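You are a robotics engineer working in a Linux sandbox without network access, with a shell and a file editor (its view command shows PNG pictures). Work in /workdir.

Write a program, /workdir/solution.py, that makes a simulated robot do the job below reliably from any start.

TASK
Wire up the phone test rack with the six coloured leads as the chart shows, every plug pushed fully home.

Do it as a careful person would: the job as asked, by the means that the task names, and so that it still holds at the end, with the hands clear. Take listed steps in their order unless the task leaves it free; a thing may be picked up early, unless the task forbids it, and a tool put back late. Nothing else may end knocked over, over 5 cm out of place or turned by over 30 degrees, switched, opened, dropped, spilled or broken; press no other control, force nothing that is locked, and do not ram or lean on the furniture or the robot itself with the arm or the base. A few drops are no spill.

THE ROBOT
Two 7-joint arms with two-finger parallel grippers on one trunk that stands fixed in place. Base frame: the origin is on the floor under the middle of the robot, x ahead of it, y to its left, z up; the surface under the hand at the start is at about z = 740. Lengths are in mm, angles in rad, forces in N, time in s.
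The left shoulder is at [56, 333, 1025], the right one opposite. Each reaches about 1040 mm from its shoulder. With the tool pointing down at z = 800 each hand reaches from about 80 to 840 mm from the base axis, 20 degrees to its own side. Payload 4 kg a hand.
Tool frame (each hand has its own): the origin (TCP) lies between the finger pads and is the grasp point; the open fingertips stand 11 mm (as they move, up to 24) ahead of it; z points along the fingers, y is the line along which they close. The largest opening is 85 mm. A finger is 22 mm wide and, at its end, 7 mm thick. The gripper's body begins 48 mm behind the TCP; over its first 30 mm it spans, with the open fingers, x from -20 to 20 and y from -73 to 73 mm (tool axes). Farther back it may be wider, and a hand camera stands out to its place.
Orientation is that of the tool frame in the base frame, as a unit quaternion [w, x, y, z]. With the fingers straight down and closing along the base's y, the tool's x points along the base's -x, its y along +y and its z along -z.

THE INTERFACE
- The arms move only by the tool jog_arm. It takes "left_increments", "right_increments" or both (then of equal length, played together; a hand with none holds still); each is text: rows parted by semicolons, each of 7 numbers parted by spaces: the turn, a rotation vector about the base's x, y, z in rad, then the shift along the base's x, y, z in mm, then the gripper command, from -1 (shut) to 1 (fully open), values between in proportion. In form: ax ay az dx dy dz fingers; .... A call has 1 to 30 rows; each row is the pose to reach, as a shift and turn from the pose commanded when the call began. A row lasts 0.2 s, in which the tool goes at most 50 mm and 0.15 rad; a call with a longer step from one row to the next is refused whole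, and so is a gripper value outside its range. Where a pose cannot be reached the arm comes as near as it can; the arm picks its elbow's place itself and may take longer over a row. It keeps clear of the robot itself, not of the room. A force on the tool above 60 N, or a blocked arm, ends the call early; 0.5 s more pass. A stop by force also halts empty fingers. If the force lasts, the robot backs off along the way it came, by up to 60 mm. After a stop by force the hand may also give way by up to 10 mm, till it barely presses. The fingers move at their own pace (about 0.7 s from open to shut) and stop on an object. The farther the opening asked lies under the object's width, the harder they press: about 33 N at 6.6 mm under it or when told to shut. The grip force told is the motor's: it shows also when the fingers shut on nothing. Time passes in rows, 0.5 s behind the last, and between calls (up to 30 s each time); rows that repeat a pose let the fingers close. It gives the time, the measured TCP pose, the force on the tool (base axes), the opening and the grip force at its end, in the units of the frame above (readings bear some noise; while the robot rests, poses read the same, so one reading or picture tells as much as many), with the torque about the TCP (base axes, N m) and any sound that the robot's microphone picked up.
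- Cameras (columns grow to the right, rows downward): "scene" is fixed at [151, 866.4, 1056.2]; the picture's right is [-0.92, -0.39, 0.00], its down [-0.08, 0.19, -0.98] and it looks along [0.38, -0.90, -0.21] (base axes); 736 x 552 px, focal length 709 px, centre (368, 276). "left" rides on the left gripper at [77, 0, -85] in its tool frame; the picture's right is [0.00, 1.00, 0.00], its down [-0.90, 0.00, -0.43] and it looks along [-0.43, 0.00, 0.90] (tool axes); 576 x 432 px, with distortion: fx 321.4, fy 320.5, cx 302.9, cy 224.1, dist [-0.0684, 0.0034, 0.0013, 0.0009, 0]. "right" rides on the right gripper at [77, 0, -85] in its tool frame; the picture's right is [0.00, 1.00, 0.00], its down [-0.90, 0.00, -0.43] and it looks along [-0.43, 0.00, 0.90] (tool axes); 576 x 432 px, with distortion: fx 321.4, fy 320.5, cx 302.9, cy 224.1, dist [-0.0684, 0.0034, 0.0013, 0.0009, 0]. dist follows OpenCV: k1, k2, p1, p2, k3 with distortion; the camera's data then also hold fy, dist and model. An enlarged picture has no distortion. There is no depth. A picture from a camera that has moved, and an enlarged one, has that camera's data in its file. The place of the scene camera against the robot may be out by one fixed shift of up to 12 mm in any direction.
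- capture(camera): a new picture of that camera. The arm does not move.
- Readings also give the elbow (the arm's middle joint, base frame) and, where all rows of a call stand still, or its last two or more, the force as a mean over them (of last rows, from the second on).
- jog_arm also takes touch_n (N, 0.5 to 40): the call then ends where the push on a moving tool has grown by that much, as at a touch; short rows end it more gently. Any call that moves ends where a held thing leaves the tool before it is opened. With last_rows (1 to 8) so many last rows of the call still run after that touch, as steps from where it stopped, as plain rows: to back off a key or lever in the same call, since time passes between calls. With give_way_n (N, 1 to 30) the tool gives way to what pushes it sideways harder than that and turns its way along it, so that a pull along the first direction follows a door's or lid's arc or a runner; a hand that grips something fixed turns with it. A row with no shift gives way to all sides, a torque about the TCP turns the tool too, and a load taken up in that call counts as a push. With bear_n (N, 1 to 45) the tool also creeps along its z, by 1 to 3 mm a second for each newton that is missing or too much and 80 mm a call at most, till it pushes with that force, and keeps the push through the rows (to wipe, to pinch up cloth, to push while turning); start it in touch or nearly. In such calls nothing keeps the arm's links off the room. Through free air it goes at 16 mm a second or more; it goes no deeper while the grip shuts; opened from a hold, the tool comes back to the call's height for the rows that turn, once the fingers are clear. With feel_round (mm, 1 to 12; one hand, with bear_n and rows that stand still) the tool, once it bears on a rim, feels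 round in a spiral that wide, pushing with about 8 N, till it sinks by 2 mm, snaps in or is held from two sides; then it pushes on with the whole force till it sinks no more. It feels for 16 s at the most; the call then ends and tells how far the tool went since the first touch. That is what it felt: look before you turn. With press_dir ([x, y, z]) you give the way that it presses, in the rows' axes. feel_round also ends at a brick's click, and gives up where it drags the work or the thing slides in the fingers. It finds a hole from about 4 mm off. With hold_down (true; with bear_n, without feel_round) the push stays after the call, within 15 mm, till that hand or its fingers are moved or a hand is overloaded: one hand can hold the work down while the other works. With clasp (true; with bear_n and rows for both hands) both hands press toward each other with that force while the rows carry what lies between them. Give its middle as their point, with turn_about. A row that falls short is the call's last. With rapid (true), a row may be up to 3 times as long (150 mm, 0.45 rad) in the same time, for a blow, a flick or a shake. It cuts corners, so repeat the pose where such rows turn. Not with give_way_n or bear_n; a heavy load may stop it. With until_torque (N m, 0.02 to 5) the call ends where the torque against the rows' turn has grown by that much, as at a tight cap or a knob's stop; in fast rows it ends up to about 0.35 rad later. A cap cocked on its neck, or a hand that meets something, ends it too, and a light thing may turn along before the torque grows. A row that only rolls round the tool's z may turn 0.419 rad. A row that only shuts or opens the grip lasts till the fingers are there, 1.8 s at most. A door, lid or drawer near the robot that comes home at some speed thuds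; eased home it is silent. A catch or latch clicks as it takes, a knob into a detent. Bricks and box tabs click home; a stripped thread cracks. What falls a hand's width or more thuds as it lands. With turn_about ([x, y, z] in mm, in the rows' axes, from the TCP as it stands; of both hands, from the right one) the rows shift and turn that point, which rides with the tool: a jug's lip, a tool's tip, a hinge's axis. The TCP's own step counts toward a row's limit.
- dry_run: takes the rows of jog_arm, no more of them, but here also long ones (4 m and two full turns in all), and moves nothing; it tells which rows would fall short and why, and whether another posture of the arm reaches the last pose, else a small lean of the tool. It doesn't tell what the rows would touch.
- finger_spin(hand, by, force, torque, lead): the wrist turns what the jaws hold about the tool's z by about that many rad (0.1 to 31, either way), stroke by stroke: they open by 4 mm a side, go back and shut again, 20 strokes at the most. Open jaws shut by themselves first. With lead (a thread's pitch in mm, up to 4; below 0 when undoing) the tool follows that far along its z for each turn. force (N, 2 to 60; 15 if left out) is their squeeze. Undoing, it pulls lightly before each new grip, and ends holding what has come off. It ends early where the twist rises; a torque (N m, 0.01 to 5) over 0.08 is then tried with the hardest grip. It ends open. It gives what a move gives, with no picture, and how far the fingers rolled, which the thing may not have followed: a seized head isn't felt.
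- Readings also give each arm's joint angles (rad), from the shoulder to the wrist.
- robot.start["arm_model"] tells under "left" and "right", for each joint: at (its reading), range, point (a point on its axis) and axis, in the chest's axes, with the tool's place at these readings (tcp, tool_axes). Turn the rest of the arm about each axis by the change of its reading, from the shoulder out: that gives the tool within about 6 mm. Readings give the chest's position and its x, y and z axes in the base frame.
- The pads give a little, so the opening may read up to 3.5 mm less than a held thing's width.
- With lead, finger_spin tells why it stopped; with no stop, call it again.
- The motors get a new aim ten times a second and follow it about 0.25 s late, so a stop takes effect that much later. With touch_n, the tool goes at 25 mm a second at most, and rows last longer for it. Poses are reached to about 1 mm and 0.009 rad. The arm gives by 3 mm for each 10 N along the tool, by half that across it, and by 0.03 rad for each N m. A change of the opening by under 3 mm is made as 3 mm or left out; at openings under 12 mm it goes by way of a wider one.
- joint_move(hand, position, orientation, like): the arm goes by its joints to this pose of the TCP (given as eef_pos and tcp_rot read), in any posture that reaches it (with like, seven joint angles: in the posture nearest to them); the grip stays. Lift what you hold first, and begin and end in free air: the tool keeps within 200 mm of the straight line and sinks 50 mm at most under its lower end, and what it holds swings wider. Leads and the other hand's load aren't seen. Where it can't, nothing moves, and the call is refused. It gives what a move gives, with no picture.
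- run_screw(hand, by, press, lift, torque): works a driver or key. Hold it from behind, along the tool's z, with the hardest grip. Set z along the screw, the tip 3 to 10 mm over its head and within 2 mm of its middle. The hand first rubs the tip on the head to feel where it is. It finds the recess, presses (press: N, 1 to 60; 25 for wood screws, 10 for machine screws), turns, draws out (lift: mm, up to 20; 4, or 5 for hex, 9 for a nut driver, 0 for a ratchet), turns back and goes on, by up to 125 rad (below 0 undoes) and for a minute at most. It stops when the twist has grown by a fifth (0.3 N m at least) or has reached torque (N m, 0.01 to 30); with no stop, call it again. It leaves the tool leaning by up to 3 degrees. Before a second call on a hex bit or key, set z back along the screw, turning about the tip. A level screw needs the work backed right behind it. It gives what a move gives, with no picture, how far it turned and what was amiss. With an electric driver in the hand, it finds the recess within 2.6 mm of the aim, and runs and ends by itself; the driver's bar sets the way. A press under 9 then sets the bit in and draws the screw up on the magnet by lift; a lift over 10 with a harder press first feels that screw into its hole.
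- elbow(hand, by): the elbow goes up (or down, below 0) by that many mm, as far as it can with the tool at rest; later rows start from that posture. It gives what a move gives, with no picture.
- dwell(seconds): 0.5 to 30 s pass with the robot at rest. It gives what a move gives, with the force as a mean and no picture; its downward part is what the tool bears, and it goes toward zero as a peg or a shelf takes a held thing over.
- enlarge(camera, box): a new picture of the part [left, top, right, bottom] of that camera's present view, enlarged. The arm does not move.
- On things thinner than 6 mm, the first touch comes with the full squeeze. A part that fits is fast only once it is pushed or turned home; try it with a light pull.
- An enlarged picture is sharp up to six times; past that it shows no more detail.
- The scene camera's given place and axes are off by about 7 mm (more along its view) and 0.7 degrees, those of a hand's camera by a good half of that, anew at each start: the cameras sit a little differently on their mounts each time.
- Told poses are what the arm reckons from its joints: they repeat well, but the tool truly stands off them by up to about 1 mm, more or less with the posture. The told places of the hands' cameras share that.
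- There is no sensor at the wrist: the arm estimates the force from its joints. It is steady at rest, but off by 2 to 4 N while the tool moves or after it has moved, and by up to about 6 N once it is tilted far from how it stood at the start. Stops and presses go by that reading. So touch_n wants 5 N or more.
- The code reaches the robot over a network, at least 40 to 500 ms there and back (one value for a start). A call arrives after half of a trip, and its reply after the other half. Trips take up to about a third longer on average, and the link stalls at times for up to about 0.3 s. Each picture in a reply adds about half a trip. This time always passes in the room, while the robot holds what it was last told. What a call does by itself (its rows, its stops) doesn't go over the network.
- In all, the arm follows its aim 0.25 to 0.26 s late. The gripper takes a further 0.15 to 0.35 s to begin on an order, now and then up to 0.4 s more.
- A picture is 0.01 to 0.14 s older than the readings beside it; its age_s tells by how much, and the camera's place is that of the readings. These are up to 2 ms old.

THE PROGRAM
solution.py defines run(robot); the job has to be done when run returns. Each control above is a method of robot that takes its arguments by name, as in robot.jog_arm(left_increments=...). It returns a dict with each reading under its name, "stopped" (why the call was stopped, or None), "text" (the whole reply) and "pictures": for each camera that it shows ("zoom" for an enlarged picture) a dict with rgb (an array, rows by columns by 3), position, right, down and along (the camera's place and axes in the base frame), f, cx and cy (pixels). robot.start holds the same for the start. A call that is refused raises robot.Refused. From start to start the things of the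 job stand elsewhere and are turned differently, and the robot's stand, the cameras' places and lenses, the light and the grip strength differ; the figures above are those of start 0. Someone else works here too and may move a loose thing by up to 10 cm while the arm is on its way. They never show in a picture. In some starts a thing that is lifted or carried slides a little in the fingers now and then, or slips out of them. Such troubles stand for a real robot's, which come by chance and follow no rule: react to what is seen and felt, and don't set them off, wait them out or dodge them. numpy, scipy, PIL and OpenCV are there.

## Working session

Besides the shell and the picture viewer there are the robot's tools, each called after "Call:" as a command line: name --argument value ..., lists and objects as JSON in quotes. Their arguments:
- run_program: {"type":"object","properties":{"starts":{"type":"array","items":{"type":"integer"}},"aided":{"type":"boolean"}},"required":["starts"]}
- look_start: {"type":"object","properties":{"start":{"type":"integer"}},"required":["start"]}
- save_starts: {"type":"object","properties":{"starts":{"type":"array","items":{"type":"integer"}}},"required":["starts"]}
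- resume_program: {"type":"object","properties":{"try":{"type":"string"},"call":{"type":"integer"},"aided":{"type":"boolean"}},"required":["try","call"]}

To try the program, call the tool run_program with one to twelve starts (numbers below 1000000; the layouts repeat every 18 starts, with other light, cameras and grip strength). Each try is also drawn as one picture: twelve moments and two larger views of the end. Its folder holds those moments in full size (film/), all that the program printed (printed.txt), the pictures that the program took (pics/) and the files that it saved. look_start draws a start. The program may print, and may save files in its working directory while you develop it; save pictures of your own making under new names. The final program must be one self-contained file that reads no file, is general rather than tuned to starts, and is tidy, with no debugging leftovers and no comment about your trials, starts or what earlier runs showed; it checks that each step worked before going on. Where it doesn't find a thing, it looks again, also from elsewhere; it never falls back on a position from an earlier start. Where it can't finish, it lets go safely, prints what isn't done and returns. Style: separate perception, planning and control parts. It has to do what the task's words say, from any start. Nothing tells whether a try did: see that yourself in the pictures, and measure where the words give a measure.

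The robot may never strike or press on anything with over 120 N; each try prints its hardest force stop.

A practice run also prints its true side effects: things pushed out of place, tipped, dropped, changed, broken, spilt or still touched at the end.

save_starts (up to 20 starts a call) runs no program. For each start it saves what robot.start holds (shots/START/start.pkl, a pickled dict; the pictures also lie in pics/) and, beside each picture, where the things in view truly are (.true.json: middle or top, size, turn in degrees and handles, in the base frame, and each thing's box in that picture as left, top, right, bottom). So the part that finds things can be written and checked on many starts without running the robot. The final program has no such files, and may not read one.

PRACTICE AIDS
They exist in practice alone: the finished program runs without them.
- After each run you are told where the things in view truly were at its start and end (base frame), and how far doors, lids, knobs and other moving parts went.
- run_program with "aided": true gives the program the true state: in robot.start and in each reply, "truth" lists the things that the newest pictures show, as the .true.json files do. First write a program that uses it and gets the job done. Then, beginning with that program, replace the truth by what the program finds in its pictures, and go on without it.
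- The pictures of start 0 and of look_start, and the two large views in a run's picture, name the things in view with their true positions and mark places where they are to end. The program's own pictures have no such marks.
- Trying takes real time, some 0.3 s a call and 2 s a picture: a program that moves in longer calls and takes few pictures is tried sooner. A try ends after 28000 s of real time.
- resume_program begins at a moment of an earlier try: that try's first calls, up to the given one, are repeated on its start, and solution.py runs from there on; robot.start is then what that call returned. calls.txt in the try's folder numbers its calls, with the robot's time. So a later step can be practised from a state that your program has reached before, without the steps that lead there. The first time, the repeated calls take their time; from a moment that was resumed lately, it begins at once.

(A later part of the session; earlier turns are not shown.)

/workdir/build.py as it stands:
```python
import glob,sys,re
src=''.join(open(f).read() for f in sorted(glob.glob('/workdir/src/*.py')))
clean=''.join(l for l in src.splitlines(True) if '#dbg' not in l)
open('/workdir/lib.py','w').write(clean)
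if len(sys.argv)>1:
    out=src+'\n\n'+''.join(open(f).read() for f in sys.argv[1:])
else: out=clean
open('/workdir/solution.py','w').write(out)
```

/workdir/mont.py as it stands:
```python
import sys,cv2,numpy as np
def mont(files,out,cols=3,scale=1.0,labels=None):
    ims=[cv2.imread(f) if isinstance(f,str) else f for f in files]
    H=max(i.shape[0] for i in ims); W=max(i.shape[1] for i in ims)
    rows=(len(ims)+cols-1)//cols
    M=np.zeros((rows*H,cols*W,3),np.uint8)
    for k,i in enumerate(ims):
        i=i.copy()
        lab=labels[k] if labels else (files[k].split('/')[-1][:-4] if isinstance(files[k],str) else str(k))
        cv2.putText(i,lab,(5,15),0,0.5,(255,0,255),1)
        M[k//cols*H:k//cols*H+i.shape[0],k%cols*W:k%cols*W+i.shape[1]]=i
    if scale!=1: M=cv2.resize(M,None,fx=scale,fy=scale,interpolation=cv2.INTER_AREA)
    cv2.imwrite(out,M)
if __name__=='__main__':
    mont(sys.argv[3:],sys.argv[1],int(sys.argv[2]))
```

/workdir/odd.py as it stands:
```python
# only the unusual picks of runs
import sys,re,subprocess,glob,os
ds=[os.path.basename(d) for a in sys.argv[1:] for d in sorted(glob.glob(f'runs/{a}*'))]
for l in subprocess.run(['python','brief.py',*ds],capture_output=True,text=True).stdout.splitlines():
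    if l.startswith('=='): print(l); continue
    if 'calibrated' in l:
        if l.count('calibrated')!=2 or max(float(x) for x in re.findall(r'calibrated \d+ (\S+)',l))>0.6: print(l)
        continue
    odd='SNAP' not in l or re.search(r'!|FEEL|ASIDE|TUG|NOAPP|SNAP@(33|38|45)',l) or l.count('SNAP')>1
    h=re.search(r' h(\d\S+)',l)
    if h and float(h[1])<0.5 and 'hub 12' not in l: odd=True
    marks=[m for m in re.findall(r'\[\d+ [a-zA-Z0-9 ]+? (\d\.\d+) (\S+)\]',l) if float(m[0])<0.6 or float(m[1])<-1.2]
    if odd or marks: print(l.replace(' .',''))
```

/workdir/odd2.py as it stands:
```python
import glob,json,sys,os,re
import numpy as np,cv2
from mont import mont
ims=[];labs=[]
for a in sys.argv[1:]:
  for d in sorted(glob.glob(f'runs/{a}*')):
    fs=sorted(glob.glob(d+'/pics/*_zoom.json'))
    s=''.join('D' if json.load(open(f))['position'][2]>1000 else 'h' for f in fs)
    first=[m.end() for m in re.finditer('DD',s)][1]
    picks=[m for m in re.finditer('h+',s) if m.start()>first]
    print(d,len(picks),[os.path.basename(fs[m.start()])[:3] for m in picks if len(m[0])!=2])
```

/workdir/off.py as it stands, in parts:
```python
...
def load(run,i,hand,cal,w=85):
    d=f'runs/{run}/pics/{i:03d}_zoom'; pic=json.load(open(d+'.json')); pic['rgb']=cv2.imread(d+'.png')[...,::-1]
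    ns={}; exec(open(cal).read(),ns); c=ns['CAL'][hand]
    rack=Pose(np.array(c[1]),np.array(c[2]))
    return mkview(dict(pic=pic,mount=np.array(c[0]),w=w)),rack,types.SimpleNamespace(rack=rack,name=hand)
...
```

Call:
run_program --starts '[78074,86146,74038,80092,85137,73029,82110,81101,84128,70002,76056,75047]'

```text
start 78074: the program ran to its end; ended at 655 s after 368 calls; force stops 0; side effects: none; picture: runs/047_start78074/film.png
truly, at the start (base frame, mm): black lead middle [363.0, 266.0, 742.0]; black barrel plug middle [461.0, 314.0, 745.0], turned -78.0 degrees; black barrel plug middle [472.0, 263.0, 745.0], turned -78.0 degrees; blue lead middle [311.0, 115.0, 742.0]; blue slim plug middle [412.0, 151.0, 744.0], turned -84.0 degrees; blue wide plug middle [418.0, 100.0, 744.0], turned -84.0 degrees; red lead middle [427.0, 124.0, 744.0]; red slim plug middle [531.0, 147.0, 744.0], turned -93.0 degrees; red wide plug middle [530.0, 95.0, 744.0], turned -93.0 degrees; white lead middle [403.0, -59.0, 743.0]; white wide plug middle [504.0, -20.0, 744.0], turned -75.0 degrees; white slim plug middle [509.0, -57.0, 744.0], turned -78.0 degrees; yellow lead middle [415.0, -110.0, 742.0]; yellow wide plug middle [525.0, -123.0, 744.0], turned -106.0 degrees; yellow slim plug middle [503.0, -166.0, 744.0], turned -106.0 degrees; green lead middle [402.0, -336.0, 742.0]
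truly, at the end (base frame, mm): black lead middle [482.0, 252.0, 767.0]; black barrel plug middle [562.0, 382.0, 784.0], turned -90.0 degrees; black barrel plug middle [562.0, 126.0, 785.0], turned -90.0 degrees; blue lead middle [473.0, 185.0, 763.0]; blue slim plug middle [561.0, 292.0, 784.0], turned -90.0 degrees; blue wide plug middle [562.0, 80.0, 785.0], turned -90.0 degrees; red lead middle [466.0, 118.0, 762.0]; red slim plug middle [561.0, 202.0, 785.0], turned -90.0 degrees; red wide plug middle [562.0, 35.0, 785.0], turned -90.0 degrees; white lead middle [459.0, -42.0, 764.0]; white wide plug middle [562.0, -10.0, 785.0], turned -90.0 degrees; white slim plug middle [561.0, -71.0, 785.0], turned -90.0 degrees; yellow lead middle [459.0, -150.0, 764.0]; yellow wide plug middle [562.0, -117.0, 785.0], turned -90.0 degrees; yellow slim plug middle [561.0, -180.0, 785.0], turned -90.0 degrees; green lead middle [459.0, -270.0, 764.0]
All twelve plugs are home.

start 86146: the program ran to its end; ended at 652 s after 424 calls; force stops 0; side effects: none; picture: runs/047_start86146/film.png
truly, at the start (base frame, mm): black lead middle [259.0, 223.0, 742.0]; black barrel plug middle [359.0, 266.0, 745.0], turned -81.0 degrees; black barrel plug middle [368.0, 215.0, 745.0], turned -81.0 degrees; blue lead middle [372.0, 291.0, 743.0]; blue slim plug middle [479.0, 289.0, 744.0], turned -108.0 degrees; blue wide plug middle [464.0, 239.0, 744.0], turned -108.0 degrees; red lead middle [352.0, 91.0, 742.0]; red slim plug middle [452.0, 134.0, 744.0], turned -79.0 degrees; red wide plug middle [460.0, 85.0, 744.0], turned -83.0 degrees; white lead middle [319.0, 48.0, 743.0]; white wide plug middle [426.0, 21.0, 744.0], turned -117.0 degrees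; white slim plug middle [398.0, -23.0, 744.0], turned -119.0 degrees; yellow lead middle [303.0, -128.0, 742.0]; yellow wide plug middle [411.0, -113.0, 744.0], turned -96.0 degrees; yellow slim plug middle [404.0, -165.0, 744.0], turned -96.0 degrees; green lead middle [337.0, -291.0, 742.0]
truly, at the end (base frame, mm): black lead middle [432.0, 253.0, 767.0]; black barrel plug middle [512.0, 382.0, 784.0], turned -90.0 degrees; black barrel plug middle [512.0, 126.0, 785.0], turned -90.0 degrees; blue lead middle [422.0, 184.0, 765.0]; blue slim plug middle [511.0, 292.0, 785.0], turned -90.0 degrees; blue wide plug middle [512.0, 80.0, 785.0], turned -90.0 degrees; red lead middle [416.0, 119.0, 763.0]; red slim plug middle [511.0, 202.0, 785.0], turned -90.0 degrees; red wide plug middle [512.0, 35.0, 785.0], turned -90.0 degrees; white lead middle [409.0, -43.0, 763.0]; white wide plug middle [512.0, -10.0, 784.0], turned -90.0 degrees; white slim plug middle [511.0, -71.0, 785.0], turned -90.0 degrees; yellow lead middle [409.0, -150.0, 764.0]; yellow wide plug middle [512.0, -117.0, 785.0], turned -90.0 degrees; yellow slim plug middle [511.0, -180.0, 785.0], turned -90.0 degrees; green lead middle [409.0, -269.0, 764.0]
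All twelve plugs are home.

start 74038: the program ran to its end; ended at 663 s after 365 calls; force stops 0; side effects: none; picture: runs/047_start74038/film.png
truly, at the start (base frame, mm): black lead middle [418.0, 217.0, 742.0]; black barrel plug middle [522.0, 249.0, 745.0], turned -86.0 degrees; black barrel plug middle [526.0, 197.0, 745.0], turned -86.0 degrees; blue lead middle [372.0, 154.0, 742.0]; blue slim plug middle [480.0, 161.0, 744.0], turned -101.0 degrees; blue wide plug middle [471.0, 109.0, 744.0], turned -101.0 degrees; red lead middle [401.0, -73.0, 742.0]; red slim plug middle [488.0, -15.0, 744.0], turned -65.0 degrees; red wide plug middle [510.0, -55.0, 744.0], turned -69.0 degrees; white lead middle [438.0, -168.0, 742.0]; white wide plug middle [538.0, -129.0, 744.0], turned -80.0 degrees; white slim plug middle [547.0, -179.0, 744.0], turned -84.0 degrees; yellow lead middle [439.0, -289.0, 742.0]; yellow wide plug middle [541.0, -251.0, 744.0], turned -83.0 degrees; yellow slim plug middle [546.0, -303.0, 744.0], turned -83.0 degrees; green lead middle [375.0, -429.0, 742.0]
truly, at the end (base frame, mm): black lead middle [482.0, 153.0, 768.0]; black barrel plug middle [562.0, 282.0, 785.0], turned -90.0 degrees; black barrel plug middle [562.0, 26.0, 785.0], turned -91.0 degrees; blue lead middle [473.0, 86.0, 765.0]; blue slim plug middle [561.0, 192.0, 785.0], turned -90.0 degrees; blue wide plug middle [562.0, -20.0, 785.0], turned -90.0 degrees; red lead middle [465.0, 19.0, 763.0]; red slim plug middle [561.0, 102.0, 785.0], turned -90.0 degrees; red wide plug middle [562.0, -65.0, 785.0], turned -90.0 degrees; white lead middle [459.0, -139.0, 764.0]; white wide plug middle [562.0, -110.0, 785.0], turned -90.0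 degrees; white slim plug middle [561.0, -171.0, 785.0], turned -89.0 degrees; yellow lead middle [459.0, -247.0, 764.0]; yellow wide plug middle [562.0, -217.0, 785.0], turned -90.0 degrees; yellow slim plug middle [561.0, -280.0, 785.0], turned -90.0 degrees; green lead middle [459.0, -369.0, 764.0]
All twelve plugs are home.

start 80092: the program ran to its end; ended at 609 s after 392 calls; force stops 0; side effects: none; picture: runs/047_start80092/film.png
truly, at the start (base frame, mm): black lead middle [408.0, 228.0, 742.0]; black barrel plug middle [517.0, 238.0, 745.0], turned -99.0 degrees; black barrel plug middle [509.0, 187.0, 745.0], turned -99.0 degrees; blue lead middle [324.0, 52.0, 742.0]; blue slim plug middle [422.0, 96.0, 744.0], turned -79.0 degrees; blue wide plug middle [433.0, 45.0, 744.0], turned -80.0 degrees; red lead middle [429.0, 48.0, 743.0]; red slim plug middle [524.0, 101.0, 744.0], turned -75.0 degrees; red wide plug middle [538.0, 51.0, 744.0], turned -75.0 degrees; white lead middle [410.0, -81.0, 742.0]; white wide plug middle [491.0, -8.0, 744.0], turned -62.0 degrees; white slim plug middle [515.0, -55.0, 744.0], turned -62.0 degrees; yellow lead middle [312.0, -174.0, 742.0]; yellow wide plug middle [421.0, -185.0, 744.0], turned -110.0 degrees; yellow slim plug middle [402.0, -234.0, 744.0], turned -110.0 degrees; green lead middle [397.0, -351.0, 742.0]
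truly, at the end (base frame, mm): black lead middle [482.0, 154.0, 768.0]; black barrel plug middle [562.0, 282.0, 785.0], turned -90.0 degrees; black barrel plug middle [562.0, 26.0, 785.0], turned -90.0 degrees; blue lead middle [474.0, 83.0, 763.0]; blue slim plug middle [561.0, 192.0, 785.0], turned -90.0 degrees; blue wide plug middle [562.0, -20.0, 785.0], turned -90.0 degrees; red lead middle [466.0, 18.0, 763.0]; red slim plug middle [561.0, 102.0, 785.0], turned -90.0 degrees; red wide plug middle [562.0, -65.0, 785.0], turned -90.0 degrees; white lead middle [459.0, -142.0, 764.0]; white wide plug middle [562.0, -110.0, 785.0], turned -90.0 degrees; white slim plug middle [561.0, -171.0, 785.0], turned -90.0 degrees; yellow lead middle [459.0, -250.0, 764.0]; yellow wide plug middle [562.0, -217.0, 785.0], turned -90.0 degrees; yellow slim plug middle [561.0, -280.0, 785.0], turned -90.0 degrees; green lead middle [459.0, -369.0, 764.0]
All twelve plugs are home.

start 85137: the program ran to its end; ended at 720 s after 370 calls; force stops 0; side effects: none; picture: runs/047_start85137/film.png
truly, at the start (base frame, mm): black lead middle [430.0, 238.0, 742.0]; black barrel plug middle [539.0, 242.0, 745.0], turned -102.0 degrees; black barrel plug middle [528.0, 191.0, 745.0], turned -102.0 degrees; blue lead middle [339.0, 7.0, 742.0]; blue slim plug middle [443.0, 35.0, 744.0], turned -89.0 degrees; blue wide plug middle [445.0, -17.0, 744.0], turned -89.0 degrees; red lead middle [450.0, -4.0, 743.0]; red slim plug middle [525.0, 71.0, 744.0], turned -105.0 degrees; red wide plug middle [512.0, 21.0, 744.0], turned -105.0 degrees; white lead middle [387.0, -121.0, 742.0]; white wide plug middle [495.0, -105.0, 744.0], turned -95.0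 degrees; white slim plug middle [489.0, -157.0, 744.0], turned -95.0 degrees; yellow lead middle [416.0, -227.0, 743.0]; yellow wide plug middle [530.0, -208.0, 744.0], turned -92.0 degrees; yellow slim plug middle [510.0, -260.0, 744.0], turned -85.0 degrees; green lead middle [336.0, -276.0, 742.0]
truly, at the end (base frame, mm): black lead middle [484.0, 154.0, 764.0]; black barrel plug middle [562.0, 282.0, 785.0], turned -90.0 degrees; black barrel plug middle [562.0, 26.0, 785.0], turned -90.0 degrees; blue lead middle [473.0, 84.0, 763.0]; blue slim plug middle [561.0, 192.0, 785.0], turned -90.0 degrees; blue wide plug middle [562.0, -20.0, 785.0], turned -90.0 degrees; red lead middle [484.0, -15.0, 764.0]; red slim plug middle [561.0, 102.0, 785.0], turned -90.0 degrees; red wide plug middle [562.0, -64.0, 785.0], turned -90.0 degrees; white lead middle [459.0, -142.0, 764.0]; white wide plug middle [562.0, -110.0, 785.0], turned -90.0 degrees; white slim plug middle [561.0, -171.0, 784.0], turned -90.0 degrees; yellow lead middle [464.0, -272.0, 766.0]; yellow wide plug middle [562.0, -217.0, 785.0], turned -90.0 degrees; yellow slim plug middle [561.0, -280.0, 785.0], turned -90.0 degrees; green lead middle [460.0, -357.0, 765.0]
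All twelve plugs are home.

start 73029: the program ran to its end; ended at 638 s after 382 calls; force stops 0; side effects: none; picture: runs/047_start73029/film.png
truly, at the start (base frame, mm): black lead middle [319.0, 201.0, 742.0]; black barrel plug middle [426.0, 222.0, 745.0], turned -93.0 degrees; black barrel plug middle [424.0, 170.0, 745.0], turned -93.0 degrees; blue lead middle [260.0, 85.0, 743.0]; blue slim plug middle [358.0, 134.0, 744.0], turned -71.0 degrees; blue wide plug middle [365.0, 86.0, 745.0], turned -76.0 degrees; red lead middle [314.0, 34.0, 742.0]; red slim plug middle [422.0, 42.0, 744.0], turned -95.0 degrees; red wide plug middle [413.0, -8.0, 744.0], turned -100.0 degrees; white lead middle [334.0, -135.0, 742.0]; white wide plug middle [438.0, -105.0, 744.0], turned -88.0 degrees; white slim plug middle [439.0, -157.0, 744.0], turned -88.0 degrees; yellow lead middle [255.0, -215.0, 742.0]; yellow wide plug middle [356.0, -175.0, 744.0], turned -82.0 degrees; yellow slim plug middle [362.0, -227.0, 744.0], turned -82.0 degrees; green lead middle [258.0, -353.0, 742.0]
truly, at the end (base frame, mm): black lead middle [382.0, 153.0, 767.0]; black barrel plug middle [462.0, 282.0, 785.0], turned -90.0 degrees; black barrel plug middle [462.0, 26.0, 785.0], turned -91.0 degrees; blue lead middle [373.0, 86.0, 764.0]; blue slim plug middle [461.0, 192.0, 785.0], turned -90.0 degrees; blue wide plug middle [462.0, -20.0, 785.0], turned -90.0 degrees; red lead middle [366.0, 19.0, 763.0]; red slim plug middle [461.0, 102.0, 785.0], turned -90.0 degrees; red wide plug middle [462.0, -65.0, 785.0], turned -90.0 degrees; white lead middle [359.0, -139.0, 764.0]; white wide plug middle [462.0, -110.0, 785.0], turned -90.0 degrees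; white slim plug middle [461.0, -171.0, 785.0], turned -90.0 degrees; yellow lead middle [359.0, -250.0, 764.0]; yellow wide plug middle [462.0, -217.0, 785.0], turned -90.0 degrees; yellow slim plug middle [461.0, -280.0, 785.0], turned -90.0 degrees; green lead middle [359.0, -366.0, 764.0]
All twelve plugs are home.

start 82110: the program ran to its end; ended at 572 s after 361 calls; force stops 0; side effects: none; picture: runs/047_start82110/film.png
truly, at the start (base frame, mm): black lead middle [384.0, 287.0, 742.0]; black barrel plug middle [491.0, 267.0, 745.0], turned -114.0 degrees; black barrel plug middle [470.0, 219.0, 745.0], turned -114.0 degrees; blue lead middle [433.0, 48.0, 742.0]; blue slim plug middle [502.0, 131.0, 744.0], turned -54.0 degrees; blue wide plug middle [533.0, 90.0, 744.0], turned -53.0 degrees; red lead middle [384.0, -57.0, 742.0]; red slim plug middle [461.0, 18.0, 744.0], turned -62.0 degrees; red wide plug middle [489.0, -26.0, 744.0], turned -59.0 degrees; white lead middle [331.0, -111.0, 743.0]; white wide plug middle [439.0, -76.0, 745.0], turned -86.0 degrees; white slim plug middle [431.0, -127.0, 744.0], turned -83.0 degrees; yellow lead middle [419.0, -266.0, 742.0]; yellow wide plug middle [496.0, -189.0, 744.0], turned -59.0 degrees; yellow slim plug middle [522.0, -234.0, 744.0], turned -59.0 degrees; green lead middle [402.0, -380.0, 742.0]
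truly, at the end (base frame, mm): black lead middle [482.0, 153.0, 768.0]; black barrel plug middle [562.0, 282.0, 785.0], turned -90.0 degrees; black barrel plug middle [562.0, 26.0, 784.0], turned -90.0 degrees; blue lead middle [473.0, 87.0, 763.0]; blue slim plug middle [561.0, 192.0, 785.0], turned -90.0 degrees; blue wide plug middle [562.0, -20.0, 785.0], turned -90.0 degrees; red lead middle [465.0, 19.0, 763.0]; red slim plug middle [561.0, 102.0, 785.0], turned -90.0 degrees; red wide plug middle [562.0, -65.0, 785.0], turned -90.0 degrees; white lead middle [459.0, -141.0, 764.0]; white wide plug middle [562.0, -110.0, 785.0], turned -90.0 degrees; white slim plug middle [561.0, -171.0, 785.0], turned -90.0 degrees; yellow lead middle [459.0, -249.0, 764.0]; yellow wide plug middle [562.0, -217.0, 785.0], turned -90.0 degrees; yellow slim plug middle [561.0, -280.0, 785.0], turned -90.0 degrees; green lead middle [459.0, -370.0, 764.0]
All twelve plugs are home.

start 81101: the program ran to its end; ended at 656 s after 416 calls; force stops 0; side effects: none; picture: runs/047_start81101/film.png
truly, at the start (base frame, mm): black lead middle [315.0, 205.0, 742.0]; black barrel plug middle [423.0, 218.0, 745.0], turned -97.0 degrees; black barrel plug middle [417.0, 167.0, 745.0], turned -97.0 degrees; blue lead middle [411.0, 156.0, 743.0]; blue slim plug middle [519.0, 151.0, 744.0], turned -107.0 degrees; blue wide plug middle [505.0, 101.0, 744.0], turned -107.0 degrees; red lead middle [439.0, 40.0, 744.0]; red slim plug middle [547.0, 60.0, 744.0], turned -93.0 degrees; red wide plug middle [541.0, 9.0, 744.0], turned -92.0 degrees; white lead middle [367.0, -9.0, 743.0]; white wide plug middle [467.0, -48.0, 744.0], turned -123.0 degrees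; white slim plug middle [438.0, -91.0, 744.0], turned -126.0 degrees; yellow lead middle [357.0, -195.0, 742.0]; yellow wide plug middle [466.0, -188.0, 744.0], turned -100.0 degrees; yellow slim plug middle [455.0, -239.0, 744.0], turned -100.0 degrees; green lead middle [425.0, -372.0, 742.0]
truly, at the end (base frame, mm): black lead middle [482.0, 206.0, 766.0]; black barrel plug middle [562.0, 332.0, 784.0], turned -89.0 degrees; black barrel plug middle [561.0, 76.0, 785.0], turned -90.0 degrees; blue lead middle [474.0, 133.0, 761.0]; blue slim plug middle [560.0, 242.0, 785.0], turned -88.0 degrees; blue wide plug middle [562.0, 30.0, 785.0], turned -90.0 degrees; red lead middle [466.0, 61.0, 763.0]; red slim plug middle [561.0, 152.0, 785.0], turned -90.0 degrees; red wide plug middle [562.0, -15.0, 785.0], turned -90.0 degrees; white lead middle [471.0, -53.0, 766.0]; white wide plug middle [562.0, -59.0, 785.0], turned -90.0 degrees; white slim plug middle [561.0, -121.0, 785.0], turned -90.0 degrees; yellow lead middle [459.0, -200.0, 764.0]; yellow wide plug middle [562.0, -167.0, 785.0], turned -90.0 degrees; yellow slim plug middle [561.0, -230.0, 785.0], turned -90.0 degrees; green lead middle [459.0, -318.0, 764.0]
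All twelve plugs are home.

start 84128: the program ran to its end; ended at 596 s after 364 calls; force stops 0; side effects: none; picture: runs/047_start84128/film.png
truly, at the start (base frame, mm): black lead middle [474.0, 300.0, 742.0]; black barrel plug middle [583.0, 307.0, 745.0], turned -100.0 degrees; black barrel plug middle [574.0, 256.0, 745.0], turned -100.0 degrees; blue lead middle [533.0, 139.0, 742.0]; blue slim plug middle [637.0, 165.0, 744.0], turned -90.0 degrees; blue wide plug middle [639.0, 113.0, 744.0], turned -90.0 degrees; red lead middle [472.0, 38.0, 742.0]; red slim plug middle [576.0, 64.0, 744.0], turned -90.0 degrees; red wide plug middle [578.0, 12.0, 744.0], turned -90.0 degrees; white lead middle [475.0, -82.0, 742.0]; white wide plug middle [581.0, -55.0, 744.0], turned -89.0 degrees; white slim plug middle [580.0, -107.0, 744.0], turned -89.0 degrees; yellow lead middle [492.0, -180.0, 742.0]; yellow wide plug middle [597.0, -154.0, 744.0], turned -90.0 degrees; yellow slim plug middle [596.0, -206.0, 744.0], turned -90.0 degrees; green lead middle [395.0, -257.0, 741.0]
truly, at the end (base frame, mm): black lead middle [582.0, 203.0, 768.0]; black barrel plug middle [662.0, 332.0, 785.0], turned -90.0 degrees; black barrel plug middle [662.0, 76.0, 785.0], turned -90.0 degrees; blue lead middle [572.0, 136.0, 765.0]; blue slim plug middle [661.0, 242.0, 785.0], turned -89.0 degrees; blue wide plug middle [662.0, 30.0, 785.0], turned -90.0 degrees; red lead middle [566.0, 68.0, 763.0]; red slim plug middle [661.0, 152.0, 785.0], turned -90.0 degrees; red wide plug middle [662.0, -15.0, 785.0], turned -90.0 degrees; white lead middle [559.0, -92.0, 764.0]; white wide plug middle [662.0, -60.0, 785.0], turned -90.0 degrees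; white slim plug middle [661.0, -121.0, 785.0], turned -90.0 degrees; yellow lead middle [559.0, -200.0, 764.0]; yellow wide plug middle [662.0, -167.0, 785.0], turned -90.0 degrees; yellow slim plug middle [661.0, -230.0, 785.0], turned -90.0 degrees; green lead middle [559.0, -319.0, 764.0]
All twelve plugs are home.

start 70002: the program ran to its end; ended at 624 s after 358 calls; force stops 0; side effects: none; picture: runs/047_start70002/film.png
truly, at the start (base frame, mm): black lead middle [426.0, 354.0, 742.0]; black barrel plug middle [527.0, 396.0, 745.0], turned -81.0 degrees; black barrel plug middle [535.0, 345.0, 745.0], turned -81.0 degrees; blue lead middle [410.0, 207.0, 742.0]; blue slim plug middle [504.0, 259.0, 744.0], turned -75.0 degrees; blue wide plug middle [519.0, 209.0, 744.0], turned -75.0 degrees; red lead middle [368.0, 119.0, 742.0]; red slim plug middle [470.0, 154.0, 744.0], turned -86.0 degrees; red wide plug middle [475.0, 102.0, 744.0], turned -86.0 degrees; white lead middle [379.0, 4.0, 742.0]; white wide plug middle [472.0, 60.0, 744.0], turned -71.0 degrees; white slim plug middle [487.0, 10.0, 744.0], turned -75.0 degrees; yellow lead middle [388.0, -67.0, 742.0]; yellow wide plug middle [493.0, -38.0, 744.0], turned -87.0 degrees; yellow slim plug middle [493.0, -90.0, 744.0], turned -89.0 degrees; green lead middle [362.0, -200.0, 742.0]
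truly, at the end (base frame, mm): black lead middle [482.0, 303.0, 767.0]; black barrel plug middle [562.0, 432.0, 785.0], turned -90.0 degrees; black barrel plug middle [562.0, 176.0, 785.0], turned -91.0 degrees; blue lead middle [473.0, 237.0, 763.0]; blue slim plug middle [561.0, 342.0, 785.0], turned -90.0 degrees; blue wide plug middle [562.0, 130.0, 785.0], turned -90.0 degrees; red lead middle [465.0, 169.0, 764.0]; red slim plug middle [561.0, 252.0, 785.0], turned -90.0 degrees; red wide plug middle [562.0, 85.0, 785.0], turned -90.0 degrees; white lead middle [459.0, 8.0, 764.0]; white wide plug middle [562.0, 40.0, 785.0], turned -90.0 degrees; white slim plug middle [561.0, -21.0, 785.0], turned -90.0 degrees; yellow lead middle [459.0, -99.0, 764.0]; yellow wide plug middle [562.0, -67.0, 785.0], turned -90.0 degrees; yellow slim plug middle [561.0, -130.0, 785.0], turned -90.0 degrees; green lead middle [459.0, -219.0, 764.0]
All twelve plugs are home.

start 76056: the program ran to its end; ended at 585 s after 359 calls; force stops 0; side effects: none; picture: runs/047_start76056/film.png
truly, at the start (base frame, mm): black lead middle [429.0, 329.0, 742.0]; black barrel plug middle [534.0, 355.0, 745.0], turned -90.0 degrees; black barrel plug middle [535.0, 303.0, 745.0], turned -90.0 degrees; blue lead middle [380.0, 179.0, 742.0]; blue slim plug middle [486.0, 196.0, 744.0], turned -95.0 degrees; blue wide plug middle [483.0, 144.0, 744.0], turned -95.0 degrees; red lead middle [387.0, 70.0, 742.0]; red slim plug middle [492.0, 45.0, 744.0], turned -117.0 degrees; red wide plug middle [469.0, -2.0, 744.0], turned -117.0 degrees; white lead middle [408.0, -71.0, 742.0]; white wide plug middle [517.0, -70.0, 744.0], turned -104.0 degrees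; white slim plug middle [504.0, -121.0, 744.0], turned -104.0 degrees; yellow lead middle [344.0, -184.0, 742.0]; yellow wide plug middle [443.0, -139.0, 744.0], turned -79.0 degrees; yellow slim plug middle [452.0, -191.0, 744.0], turned -79.0 degrees; green lead middle [415.0, -341.0, 742.0]
truly, at the end (base frame, mm): black lead middle [482.0, 203.0, 768.0]; black barrel plug middle [562.0, 332.0, 785.0], turned -90.0 degrees; black barrel plug middle [562.0, 76.0, 785.0], turned -90.0 degrees; blue lead middle [473.0, 136.0, 765.0]; blue slim plug middle [561.0, 242.0, 785.0], turned -90.0 degrees; blue wide plug middle [562.0, 30.0, 785.0], turned -91.0 degrees; red lead middle [466.0, 68.0, 763.0]; red slim plug middle [561.0, 152.0, 785.0], turned -90.0 degrees; red wide plug middle [562.0, -15.0, 785.0], turned -90.0 degrees; white lead middle [459.0, -92.0, 764.0]; white wide plug middle [562.0, -60.0, 785.0], turned -90.0 degrees; white slim plug middle [561.0, -121.0, 785.0], turned -90.0 degrees; yellow lead middle [459.0, -200.0, 764.0]; yellow wide plug middle [562.0, -167.0, 785.0], turned -90.0 degrees; yellow slim plug middle [561.0, -230.0, 785.0], turned -90.0 degrees; green lead middle [459.0, -317.0, 764.0]
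All twelve plugs are home.

start 75047: the program ran to its end; ended at 724 s after 384 calls; force stops 0; side effects: none; picture: runs/047_start75047/film.png
truly, at the start (base frame, mm): black lead middle [416.0, 88.0, 742.0]; black barrel plug middle [495.0, 163.0, 745.0], turned -60.0 degrees; black barrel plug middle [521.0, 118.0, 745.0], turned -60.0 degrees; blue lead middle [472.0, -21.0, 744.0]; blue slim plug middle [552.0, 50.0, 744.0], turned -64.0 degrees; blue wide plug middle [578.0, 5.0, 745.0], turned -62.0 degrees; red lead middle [482.0, -26.0, 743.0]; red slim plug middle [586.0, -54.0, 744.0], turned -119.0 degrees; red wide plug middle [562.0, -100.0, 744.0], turned -118.0 degrees; white lead middle [446.0, -158.0, 742.0]; white wide plug middle [554.0, -149.0, 744.0], turned -99.0 degrees; white slim plug middle [545.0, -200.0, 744.0], turned -99.0 degrees; yellow lead middle [471.0, -237.0, 742.0]; yellow wide plug middle [579.0, -253.0, 744.0], turned -112.0 degrees; yellow slim plug middle [558.0, -301.0, 744.0], turned -112.0 degrees; green lead middle [383.0, -398.0, 742.0]
truly, at the end (base frame, mm): black lead middle [532.0, 105.0, 768.0]; black barrel plug middle [612.0, 232.0, 785.0], turned -89.0 degrees; black barrel plug middle [612.0, -24.0, 784.0], turned -90.0 degrees; blue lead middle [525.0, 31.0, 763.0]; blue slim plug middle [611.0, 142.0, 785.0], turned -90.0 degrees; blue wide plug middle [612.0, -70.0, 785.0], turned -90.0 degrees; red lead middle [533.0, -43.0, 771.0]; red slim plug middle [611.0, 52.0, 785.0], turned -90.0 degrees; red wide plug middle [612.0, -115.0, 785.0], turned -90.0 degrees; white lead middle [509.0, -192.0, 764.0]; white wide plug middle [612.0, -160.0, 785.0], turned -90.0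 degrees; white slim plug middle [611.0, -221.0, 785.0], turned -90.0 degrees; yellow lead middle [509.0, -300.0, 764.0]; yellow wide plug middle [612.0, -267.0, 785.0], turned -90.0 degrees; yellow slim plug middle [611.0, -330.0, 785.0], turned -90.0 degrees; green lead middle [509.0, -419.0, 764.0]
All twelve plugs are home.
```

```bash
cd /workdir && python odd.py 047 | cut -c1-260; python odd2.py 047; python - <<'E'
import cv2,glob,os,json
from mont import mont
ims=[];labs=[]
for d in ('047_start81101',):
  fs=[f for f in sorted(glob.glob(f'runs/{d}/pics/*_zoom.png')) if json.load(open(f[:-3]+'json'))['position'][2]>1000]
  fs=[f for f in fs if int(os.path.basename(f)[:3])>215][:-3]
  ims+=[cv2.resize(cv2.imread(f),(320,240),interpolation=cv2.INTER_AREA) for f in fs]; labs+=[os.path.basename(f)[:3] for f in fs]
mont(ims,'v/a.png',5,1,labs)
E
```

```text
== 047_start70002
== 047_start73029
green speaker 0.96 [ -95.4 -294.9 -40.5] [-0.1 -0.3 9.5] 96.1 r | lean0.0 INDIRECT n5:1.0 t8.8/0.42 ASIDE [ -73. -276.2 -40.5] rpy [0. 0. 0.] s6
black supply 1.0 [-36.3 287.8 -39.6] [ 0.3 0.1 38.1] 528.4 l | n37:0.94 t10.9/-0.02 h0.74 e2.5 SNAP@33(2.7) s39
== 047_start74038
blue blue phone 1.0 [-79.8 228.9 -40.8] [-0.1 -0.1 48.3] 593.3 l | n39:1.0 t12.6/-0.31 h0.92 e2.7 SNAP@25(-0.3) [44 hub 12 V 0.77 0.9] [47 hub 3 0.59 -0.3]
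== 047_start75047
blue hub 1 0.92 [-25.5 136.5 -40.5] [-0.2 0.2 -0. ] 480.5 l |NOAPPROACH * TUG [-62. 136. -43.] 0.0 False [ 0. -8. 0.] t6.1/-0.53 ASIDE [-59. 101.5 -40.4] rpy [0. 0. 0.] s30
blue blue phone 0.97 [-59. 167.3 -40.8] [-0.1 -0. 17.5] 653.0 l | off[-4, 8] n40:0.99 t12.5/0.11 h0.92 e1.1 SNAP@25(-0.4) [45 hub 12 V 0.58 -0.4] [53 speaker 1.0 0.9]
== 047_start76056
== 047_start78074
== 047_start80092
blue hub 1 1.0 [-128.8 110.2 -40.4] [0. 0. 9.9] 354.0 l | off[12, -12] n26:0.92 t16.0/2.15 ASIDE [-108. 73.7 -40.4] rpy [0. 0. 0.] s27 s28
black hub 12 V 0.52 [-48. 247.2 -39.5] [-0. -0. -7.4] 460.4 l | off[0, -16] n35:0.37 s36
== 047_start81101
 left calibrated 11 0.65 s0 s1 right calibrated 11 0.49 s2 s3 s4
red hub 2 0.92 [-11.4 29.7 -40.4] [-0.8 -0. 34.8] 315.4 r |NOAPPROACH * TUG [-41. 9. -43.] 0.15 False [0. 0. 0.] t5.5/-0.81 ASIDE [-59. 8.8 -40.4] rpy [0. 0. 0.] s24
black hub 12 V 0.89 [-137.7 170. -39.6] [ -0.2 0.1 -72.2] 540.2 l | off[-20, 20] n40:0.83 t10.8/0.49 h0.37 e7.4 nosnap@21(4.2) ASIDE [-164. 200.6 -39.5] rpy [0. 0. 0.] s42
== 047_start82110
 left calibrated 11 0.26 s0 s1 right calibrated 11 0.69 s2 s3 s4
== 047_start84128
== 047_start85137
black supply 1.0 [-25.3 305.1 -39.6] [ 0.4 -0.2 42.7] 617.6 l |NOAPPROACH * TUG [-59. 274. -43.] 0.6 False [0. 4. 0.] t2.0/-0.56 ASIDE [-59. 268.9 -39.5] rpy [0. 0. 0.] s38
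black supply 1.0 [-75.6 302.1 -39.6] [-0.1 -0. 44.9] 650.3 l | n39:0.95 t10.9/0.39 h0.72 e5.3 SNAP@12(0.9) [47 hub 3 0.56 -0.5]
== 047_start86146
black hub 12 V 0.9 [-142.8 188.9 -39.5] [-0.2 -0.4 -4.8] 419.8 l | lean0.22 off[0, 4] n32:0.91 t0.0/10.5 s33 * MISSED supply 0 0 s34 * MISSED supply 0 -80 s35 * MISSED supply 0 80 s36 * MISSED supply -70 0 s37
black supply 0.93 [-142.7 190.2 -39.5] [ 0.1 -0.4 -3.8] 485.0 l | lean0.22 off[-12, -8] n41:0.96 t0.0/10. s42 * MISSED hub 12 V 0 0 s43
black hub 12 V 0.54 [-144.7 176.9 -39.5] [0. 0.2 5.8] 507.1 l | lean0.22 off[-12, 0] * TUG [-181. 172. -43.] 0.0 False [0. 0. 0.] t6.1/-0.1 ASIDE [-171. 154.7 -39.5] rpy [0. 0. 0.] s44
black supply 0.98 [-142.9 190.6 -39.6] [ 0.1 -0.4 -2.4] 530.5 l | lean0.22 off[-8, 0] * TUG [-179. 192. -43.] 0.0 False [0. 0. 0.] t6.1/0. ASIDE [-136. 233.1 -39.5] rpy [0. 0. 0.] s45
runs/047_start70002 12 []
runs/047_start73029 13 ['062']
runs/047_start74038 12 []
runs/047_start75047 12 []
runs/047_start76056 12 []
runs/047_start78074 12 []
runs/047_start80092 14 ['262', '337']
runs/047_start81101 13 []
runs/047_start82110 12 []
runs/047_start84128 12 []
runs/047_start85137 12 []
runs/047_start86146 14 ['309', '357']
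```

View /workdir/v/a.png

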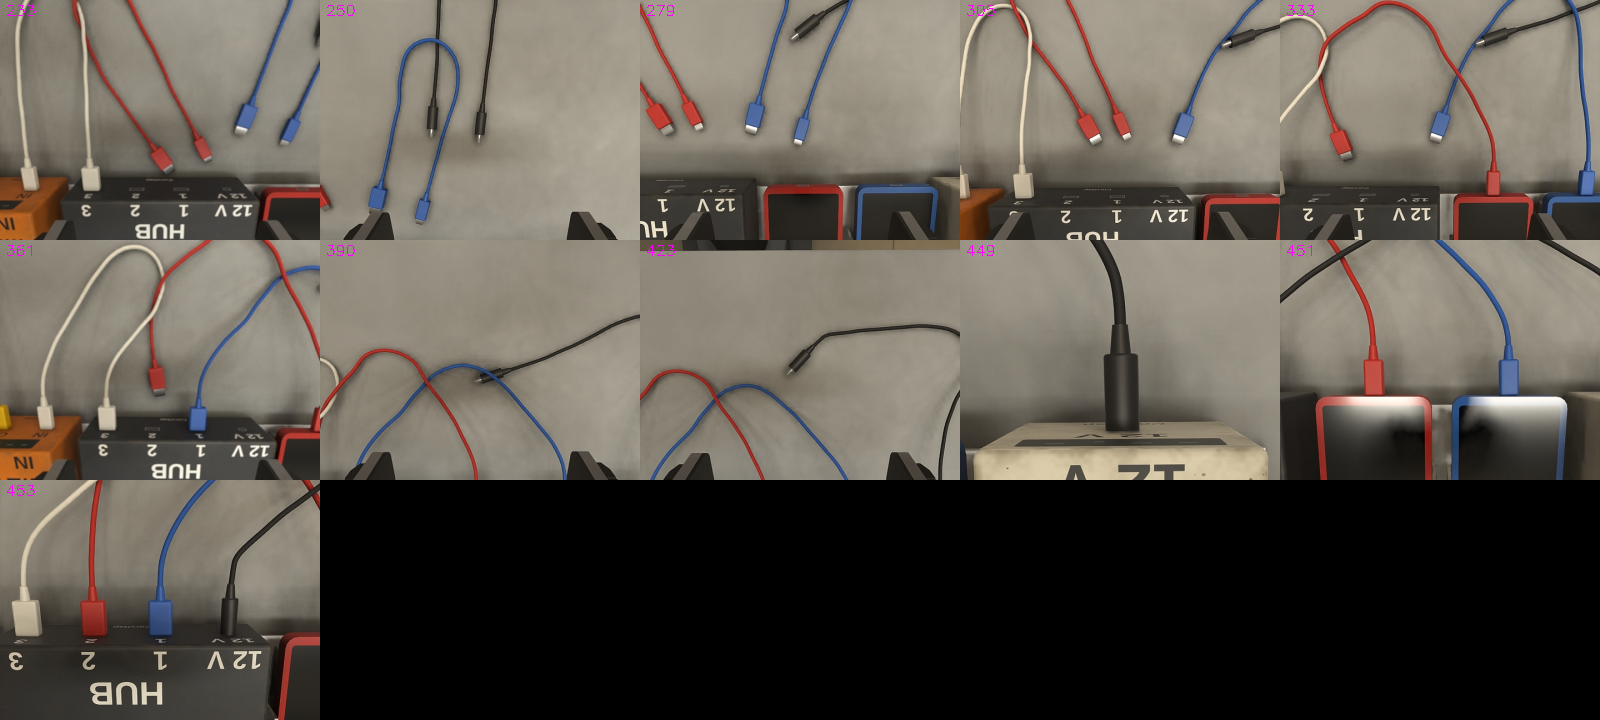

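```bash
cd /workdir && grep -E " #(4[0-3]) " runs/047_start81101/trace.txt | sed -E 's/z \[[^]]*\] //; s/\[[^]]*\] \[[^]]*\] ([0-9.]+ \[)/\1/' | cut -c1-150 | head -40; grep seated runs/047_start81101/dbg.txt | grep -v "#"; python - <<'E'
import cv2,glob,os,json
from mont import mont
fs=[f for f in sorted(glob.glob(f'runs/047_start81101/pics/*_zoom.png')) if 389<int(os.path.basename(f)[:3])<424]
mont([cv2.resize(cv2.imread(f),(400,300),interpolation=cv2.INTER_AREA) for f in fs],'v/a.png',4,1,[os.path.basename(f)[:3] for f in fs])
E
```

```text
544 #40 l jog_a [-164.  210.   89.] yaw -72 44.8 [0. 0. 0.] 
547 #40 l elbow [-164.  210.   89.] yaw -73 45.2 [-0. -0.  0.] 
548 #40 l jog_a [-164.  209.   44.] yaw -72 45.2 [-0.  0. -1.] 
550 #41 l jog_a [-164.  209.   44.] yaw -72 16.0 [-0.  1. -1.] 
553 #41 l jog_a [-143.  188.   -6.] yaw -72 16.0 [-2.  2.  0.] 
554 #41 l jog_a [-142.  188.   -4.] yaw -72 16.0 [-2.  2. -0.] 
556 #41 l jog_a [-143.  188.  -17.] yaw -72 16.5 [-1.  1.  2.] 
557 #41 l jog_a [-143.  189.  -18.] yaw -72 10.8 [-1.  1.  3.] 
560 #41 l jog_a [-163.  207.   -8.] yaw -72 10.8 [0. 1. 0.] 
561 #41 l jog_a [-163.  208.   64.] yaw -72 10.8 [-2.  1. -1.] 
565 #41 l jog_a [-57.  89.  62.] yaw 0 10.8 [-0.  0. -1.] 
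567 #41 l jog_a [-58.  90.  22.] yaw 0 10.8 [-1.  1.  1.] 
568 #41 l jog_a [-56.  89.  23.] yaw 0 10.8 [-1.  1. -0.] 
569 #42 l jog_a [-36.  90.  23.] yaw 0 10.8 [-2.  1.  0.] 
570 #42 l jog_a [-33.  89.  22.] yaw 0 10.8 [-1.  1. -0.] 
572 #42 l jog_a [-23.  89.  22.] yaw 0 10.8 [-3.  1.  0.] 
574 #42 l jog_a [-21.  89.  22.] yaw 0 10.8 [-11.   3.   5.] 
575 #42 l jog_a [-20.  89.  23.] yaw 0 10.8 [-17.   3.   6.] 
576 #42 l jog_a [-17.  90.  22.] yaw 0 10.8 [-17.   0.   6.] 
578 #42 l jog_a [-17.  89.  22.] yaw 0 10.8 [-3.  0.  3.] 
579 #42 l jog_a [-38.  90.  23.] yaw 0 10.8 [0. 0. 0.] 
581 #42 l jog_a [-38.  89.  65.] yaw 0 10.8 [1. 1. 0.] 
589 #42 l jog_a [-186.  200.   68.] yaw 0 10.8 [ 1.  1. -0.] 
593 #42 l jog_a [-185.  201.   -9.] yaw 0 10.8 [-1. -0. -1.] 
594 #42 l jog_a [-186.  201.  -16.] yaw 0 10.8 [ 0. -0.  1.] 
596 #42 l jog_a [-186.  200.  -16.] yaw 0 20.8 [-0.  0.  3.] 
597 #42 l jog_a [-186.  201.   64.] yaw 0 20.8 [-1.  2. -1.] 
599 #42 l jog_a [-122.  202.  135.] yaw 0 85.2 [-1.  3. -1.] 
603 #43 l jog_a [-185.  206.   89.] yaw -43 45.2 [-0.  0.  1.] 
604 #43 l jog_a [-185.  206.   44.] yaw -44 45.2 [-1.  2.  0.] 
 seated supply 0.93 [-0.7  0.2 -0. ] rpy [ 0.1 -0.2  1. ]
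 seated blue phone 0.76 [-0.4  0.6 -0. ] rpy [ 1.4 -0.3  2.4]
 seated red phone 1.0 [ 0.3  0.1 -0.1] rpy [-1.1  0.1 -0.1]
 seated hub 12 V 0.77 [-0.5  0.5 -0. ] rpy [ 0.1 -0.  -0. ]
 seated hub 1 0.92 [ 0.4  0.4 -0.1] rpy [-0.  -0.   0.1]
 seated hub 2 0.95 [ 0.6  0.8 -0.1] rpy [-0.5  0.1 -0. ]
 seated hub 3 0.87 [0.5 0.  0.1] rpy [-1.5 -0.2 -0.8]
 seated meter in 1.0 [ 0.5  0.1 -0. ] rpy [ 0.6 -0.  -0.5]
 seated meter out 0.9 [ 0.5  0.5 -0.2] rpy [ 3.1 -0.1  0.2]
 seated jig USB 0.94 [ 0.3  0.2 -0.1] rpy [-1.5 -0.1  0. ]
 seated jig audio 0.89 [ 0.3 -0.2 -0.1] rpy [ 0.1 -0.1 -0.3]
 seated speaker 1.0 [ 0.4 -0.1 -0. ] rpy [-0.2 -0.2 -0. ]
```

View /workdir/v/a.png

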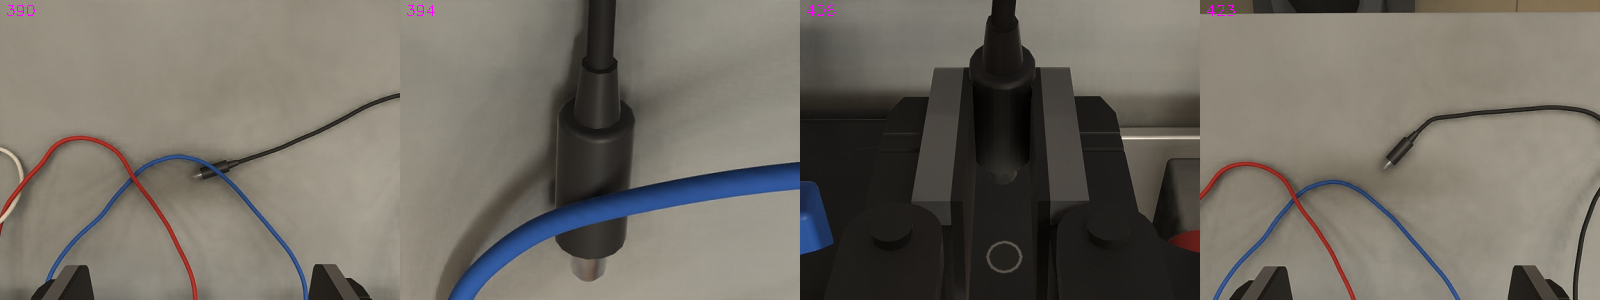

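```bash
cd /workdir && python brief.py 047_start81101 | grep -E "^blue|^black" | cut -c1-200; python - <<'E'
import glob,re,numpy as np,collections
G=collections.defaultdict(list)
for d in sorted(glob.glob('runs/0[34]*')+glob.glob('runs/02[4-9]*')):
    try: L=[l for l in open(d+'/dbg.txt') if l.startswith(' seated')]
    except FileNotFoundError: continue
    rows={}
    for l in L:
        m=re.match(r' seated (.*) (\S+) \[(.*?)\] rpy \[(.*?)\]',l); rows[m[1]]=(float(m[2]),[float(x) for x in m[3].split()],[float(x) for x in m[4].split()])
    if len(rows)<12: continue
    for n,(q,p,r) in rows.items(): G[n].append((p[0],q,r[2],d[5:]))
for n,v in G.items():
    x=np.array([a[0] for a in v]); v.sort()
    print(f'{n:11s} n={len(x)} med {np.median(x):.2f} sd {x.std():.2f}', [(a[0],a[1],a[2],a[3].replace('_start',':')) for a in v[:3]])
E
```

```text
black supply 1.0 [-139.2 229.9 -39.6] [ 0.1 0. -6.4] 343.4 l | n25:0.98 t10.8/0.39 h0.74 e2.5 SNAP@29(0.5) s27
blue blue phone 0.98 [-42. 160.9 -40.9] [ -0.1 -0. -16.6] 384.2 l | n28:1.0 t12.5/0.1 h0.84 e3.3 SNAP@17(0.2) s30
blue hub 1 0.9 [-57.3 110.6 -40.5] [ 0.1 -0.1 -19.3] 458.4 l | n34:1.0 t16.0/0.3 h0.94 e3.3 SNAP@25(0.8) s36
black hub 12 V 0.89 [-137.7 170. -39.6] [ -0.2 0.1 -72.2] 540.2 l | off[-20, 20] n40:0.83 t10.8/0.49 h0.37 e7.4 nosnap@21(4.2) ASIDE [-164. 200.6 -39.5] rpy [0. 0. 0.] s42
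black hub 12 V 1.0 [-170.3 191.8 -39.6] [ 0.2 -0.2 -43.5] 599.3 l | n43:0.96 t10.8/0.49 h0.34 e4.3 SNAP@21(0.9) . . . . . . . . . . . .
supply      n=43 med 0.00 sd 0.38 [(-0.8, 0.95, 1.9, '025:168'), (-0.7, 0.93, 1.0, '047:81101'), (-0.6, 0.99, 0.7, '042:206')]
blue phone  n=43 med 0.00 sd 0.34 [(-1.1, 0.88, 4.6, '039:187'), (-0.4, 0.71, -0.0, '042:208'), (-0.4, 0.76, 2.4, '047:81101')]
red phone   n=43 med 0.20 sd 0.26 [(-0.6, 1.0, 1.0, '039:184'), (-0.4, 0.99, -0.3, '024:160'), (-0.4, 1.0, -0.4, '039:191')]
hub 12 V    n=43 med 0.30 sd 0.46 [(-0.5, 0.77, -0.0, '047:81101'), (-0.4, 0.58, 0.9, '047:75047'), (-0.4, 0.78, -1.1, '024:155')]
hub 1       n=43 med 0.20 sd 0.55 [(-0.8, 1.0, -0.1, '047:86146'), (-0.6, 0.95, -0.0, '024:160'), (-0.6, 0.99, -1.0, '039:191')]
hub 2       n=43 med 0.10 sd 0.38 [(-0.9, 0.98, -0.1, '047:86146'), (-0.7, 0.95, 0.1, '024:160'), (-0.4, 0.97, -0.9, '027:5044')]
hub 3       n=43 med -0.20 sd 0.40 [(-0.8, 0.55, 0.3, '042:200'), (-0.8, 0.7, -0.2, '027:5044'), (-0.7, 0.6, 0.2, '047:80092')]
meter in    n=43 med -0.10 sd 0.37 [(-0.7, 0.96, -0.2, '027:5044'), (-0.7, 1.0, -0.1, '042:204'), (-0.6, 0.93, -0.2, '047:82110')]
meter out   n=43 med 0.20 sd 0.31 [(-0.6, 0.91, 0.2, '042:204'), (-0.5, 0.97, 0.2, '024:155'), (-0.4, 0.84, 0.3, '047:73029')]
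jig USB     n=43 med 0.10 sd 0.30 [(-0.9, 0.95, -0.1, '042:204'), (-0.5, 0.94, -0.3, '047:82110'), (-0.4, 0.99, -0.2, '025:168')]
jig audio   n=43 med 0.30 sd 0.29 [(-0.7, 0.96, 0.1, '047:82110'), (-0.3, 0.99, -0.1, '042:204'), (-0.1, 0.96, 0.0, '042:210')]
speaker     n=43 med 0.40 sd 0.35 [(-0.6, 1.0, 0.0, '047:82110'), (-0.4, 1.0, 0.2, '042:204'), (-0.1, 0.99, -0.1, '040:4035')]
```

```bash
cd /workdir && python build.py && grep -nE "dbg|say\(|keep\(|open\(|pickle|truth" solution.py; awk 'length>120' solution.py | wc -l; python -m pyflakes solution.py 2>&1 | head; python -c "import solution"; for f in overhangs buries tail_of cord_course entanglement least_trouble; do echo $f $(grep -c "$f(" solution.py); done; cp solution.py keep/solution_048.py; cp -r src keep/src_048; python -c "print([(n,n%18) for n in (91009,92018,97063,99081,103117,107153,98072,116234,106144,101099,100090,95045)])"
```

```text
0
python3.13: No module named pyflakes
overhangs 2
buries 2
tail_of 3
cord_course 2
entanglement 2
least_trouble 2
[(91009, 1), (92018, 2), (97063, 7), (99081, 9), (103117, 13), (107153, 17), (98072, 8), (116234, 8), (106144, 16), (101099, 11), (100090, 10), (95045, 5)]
```

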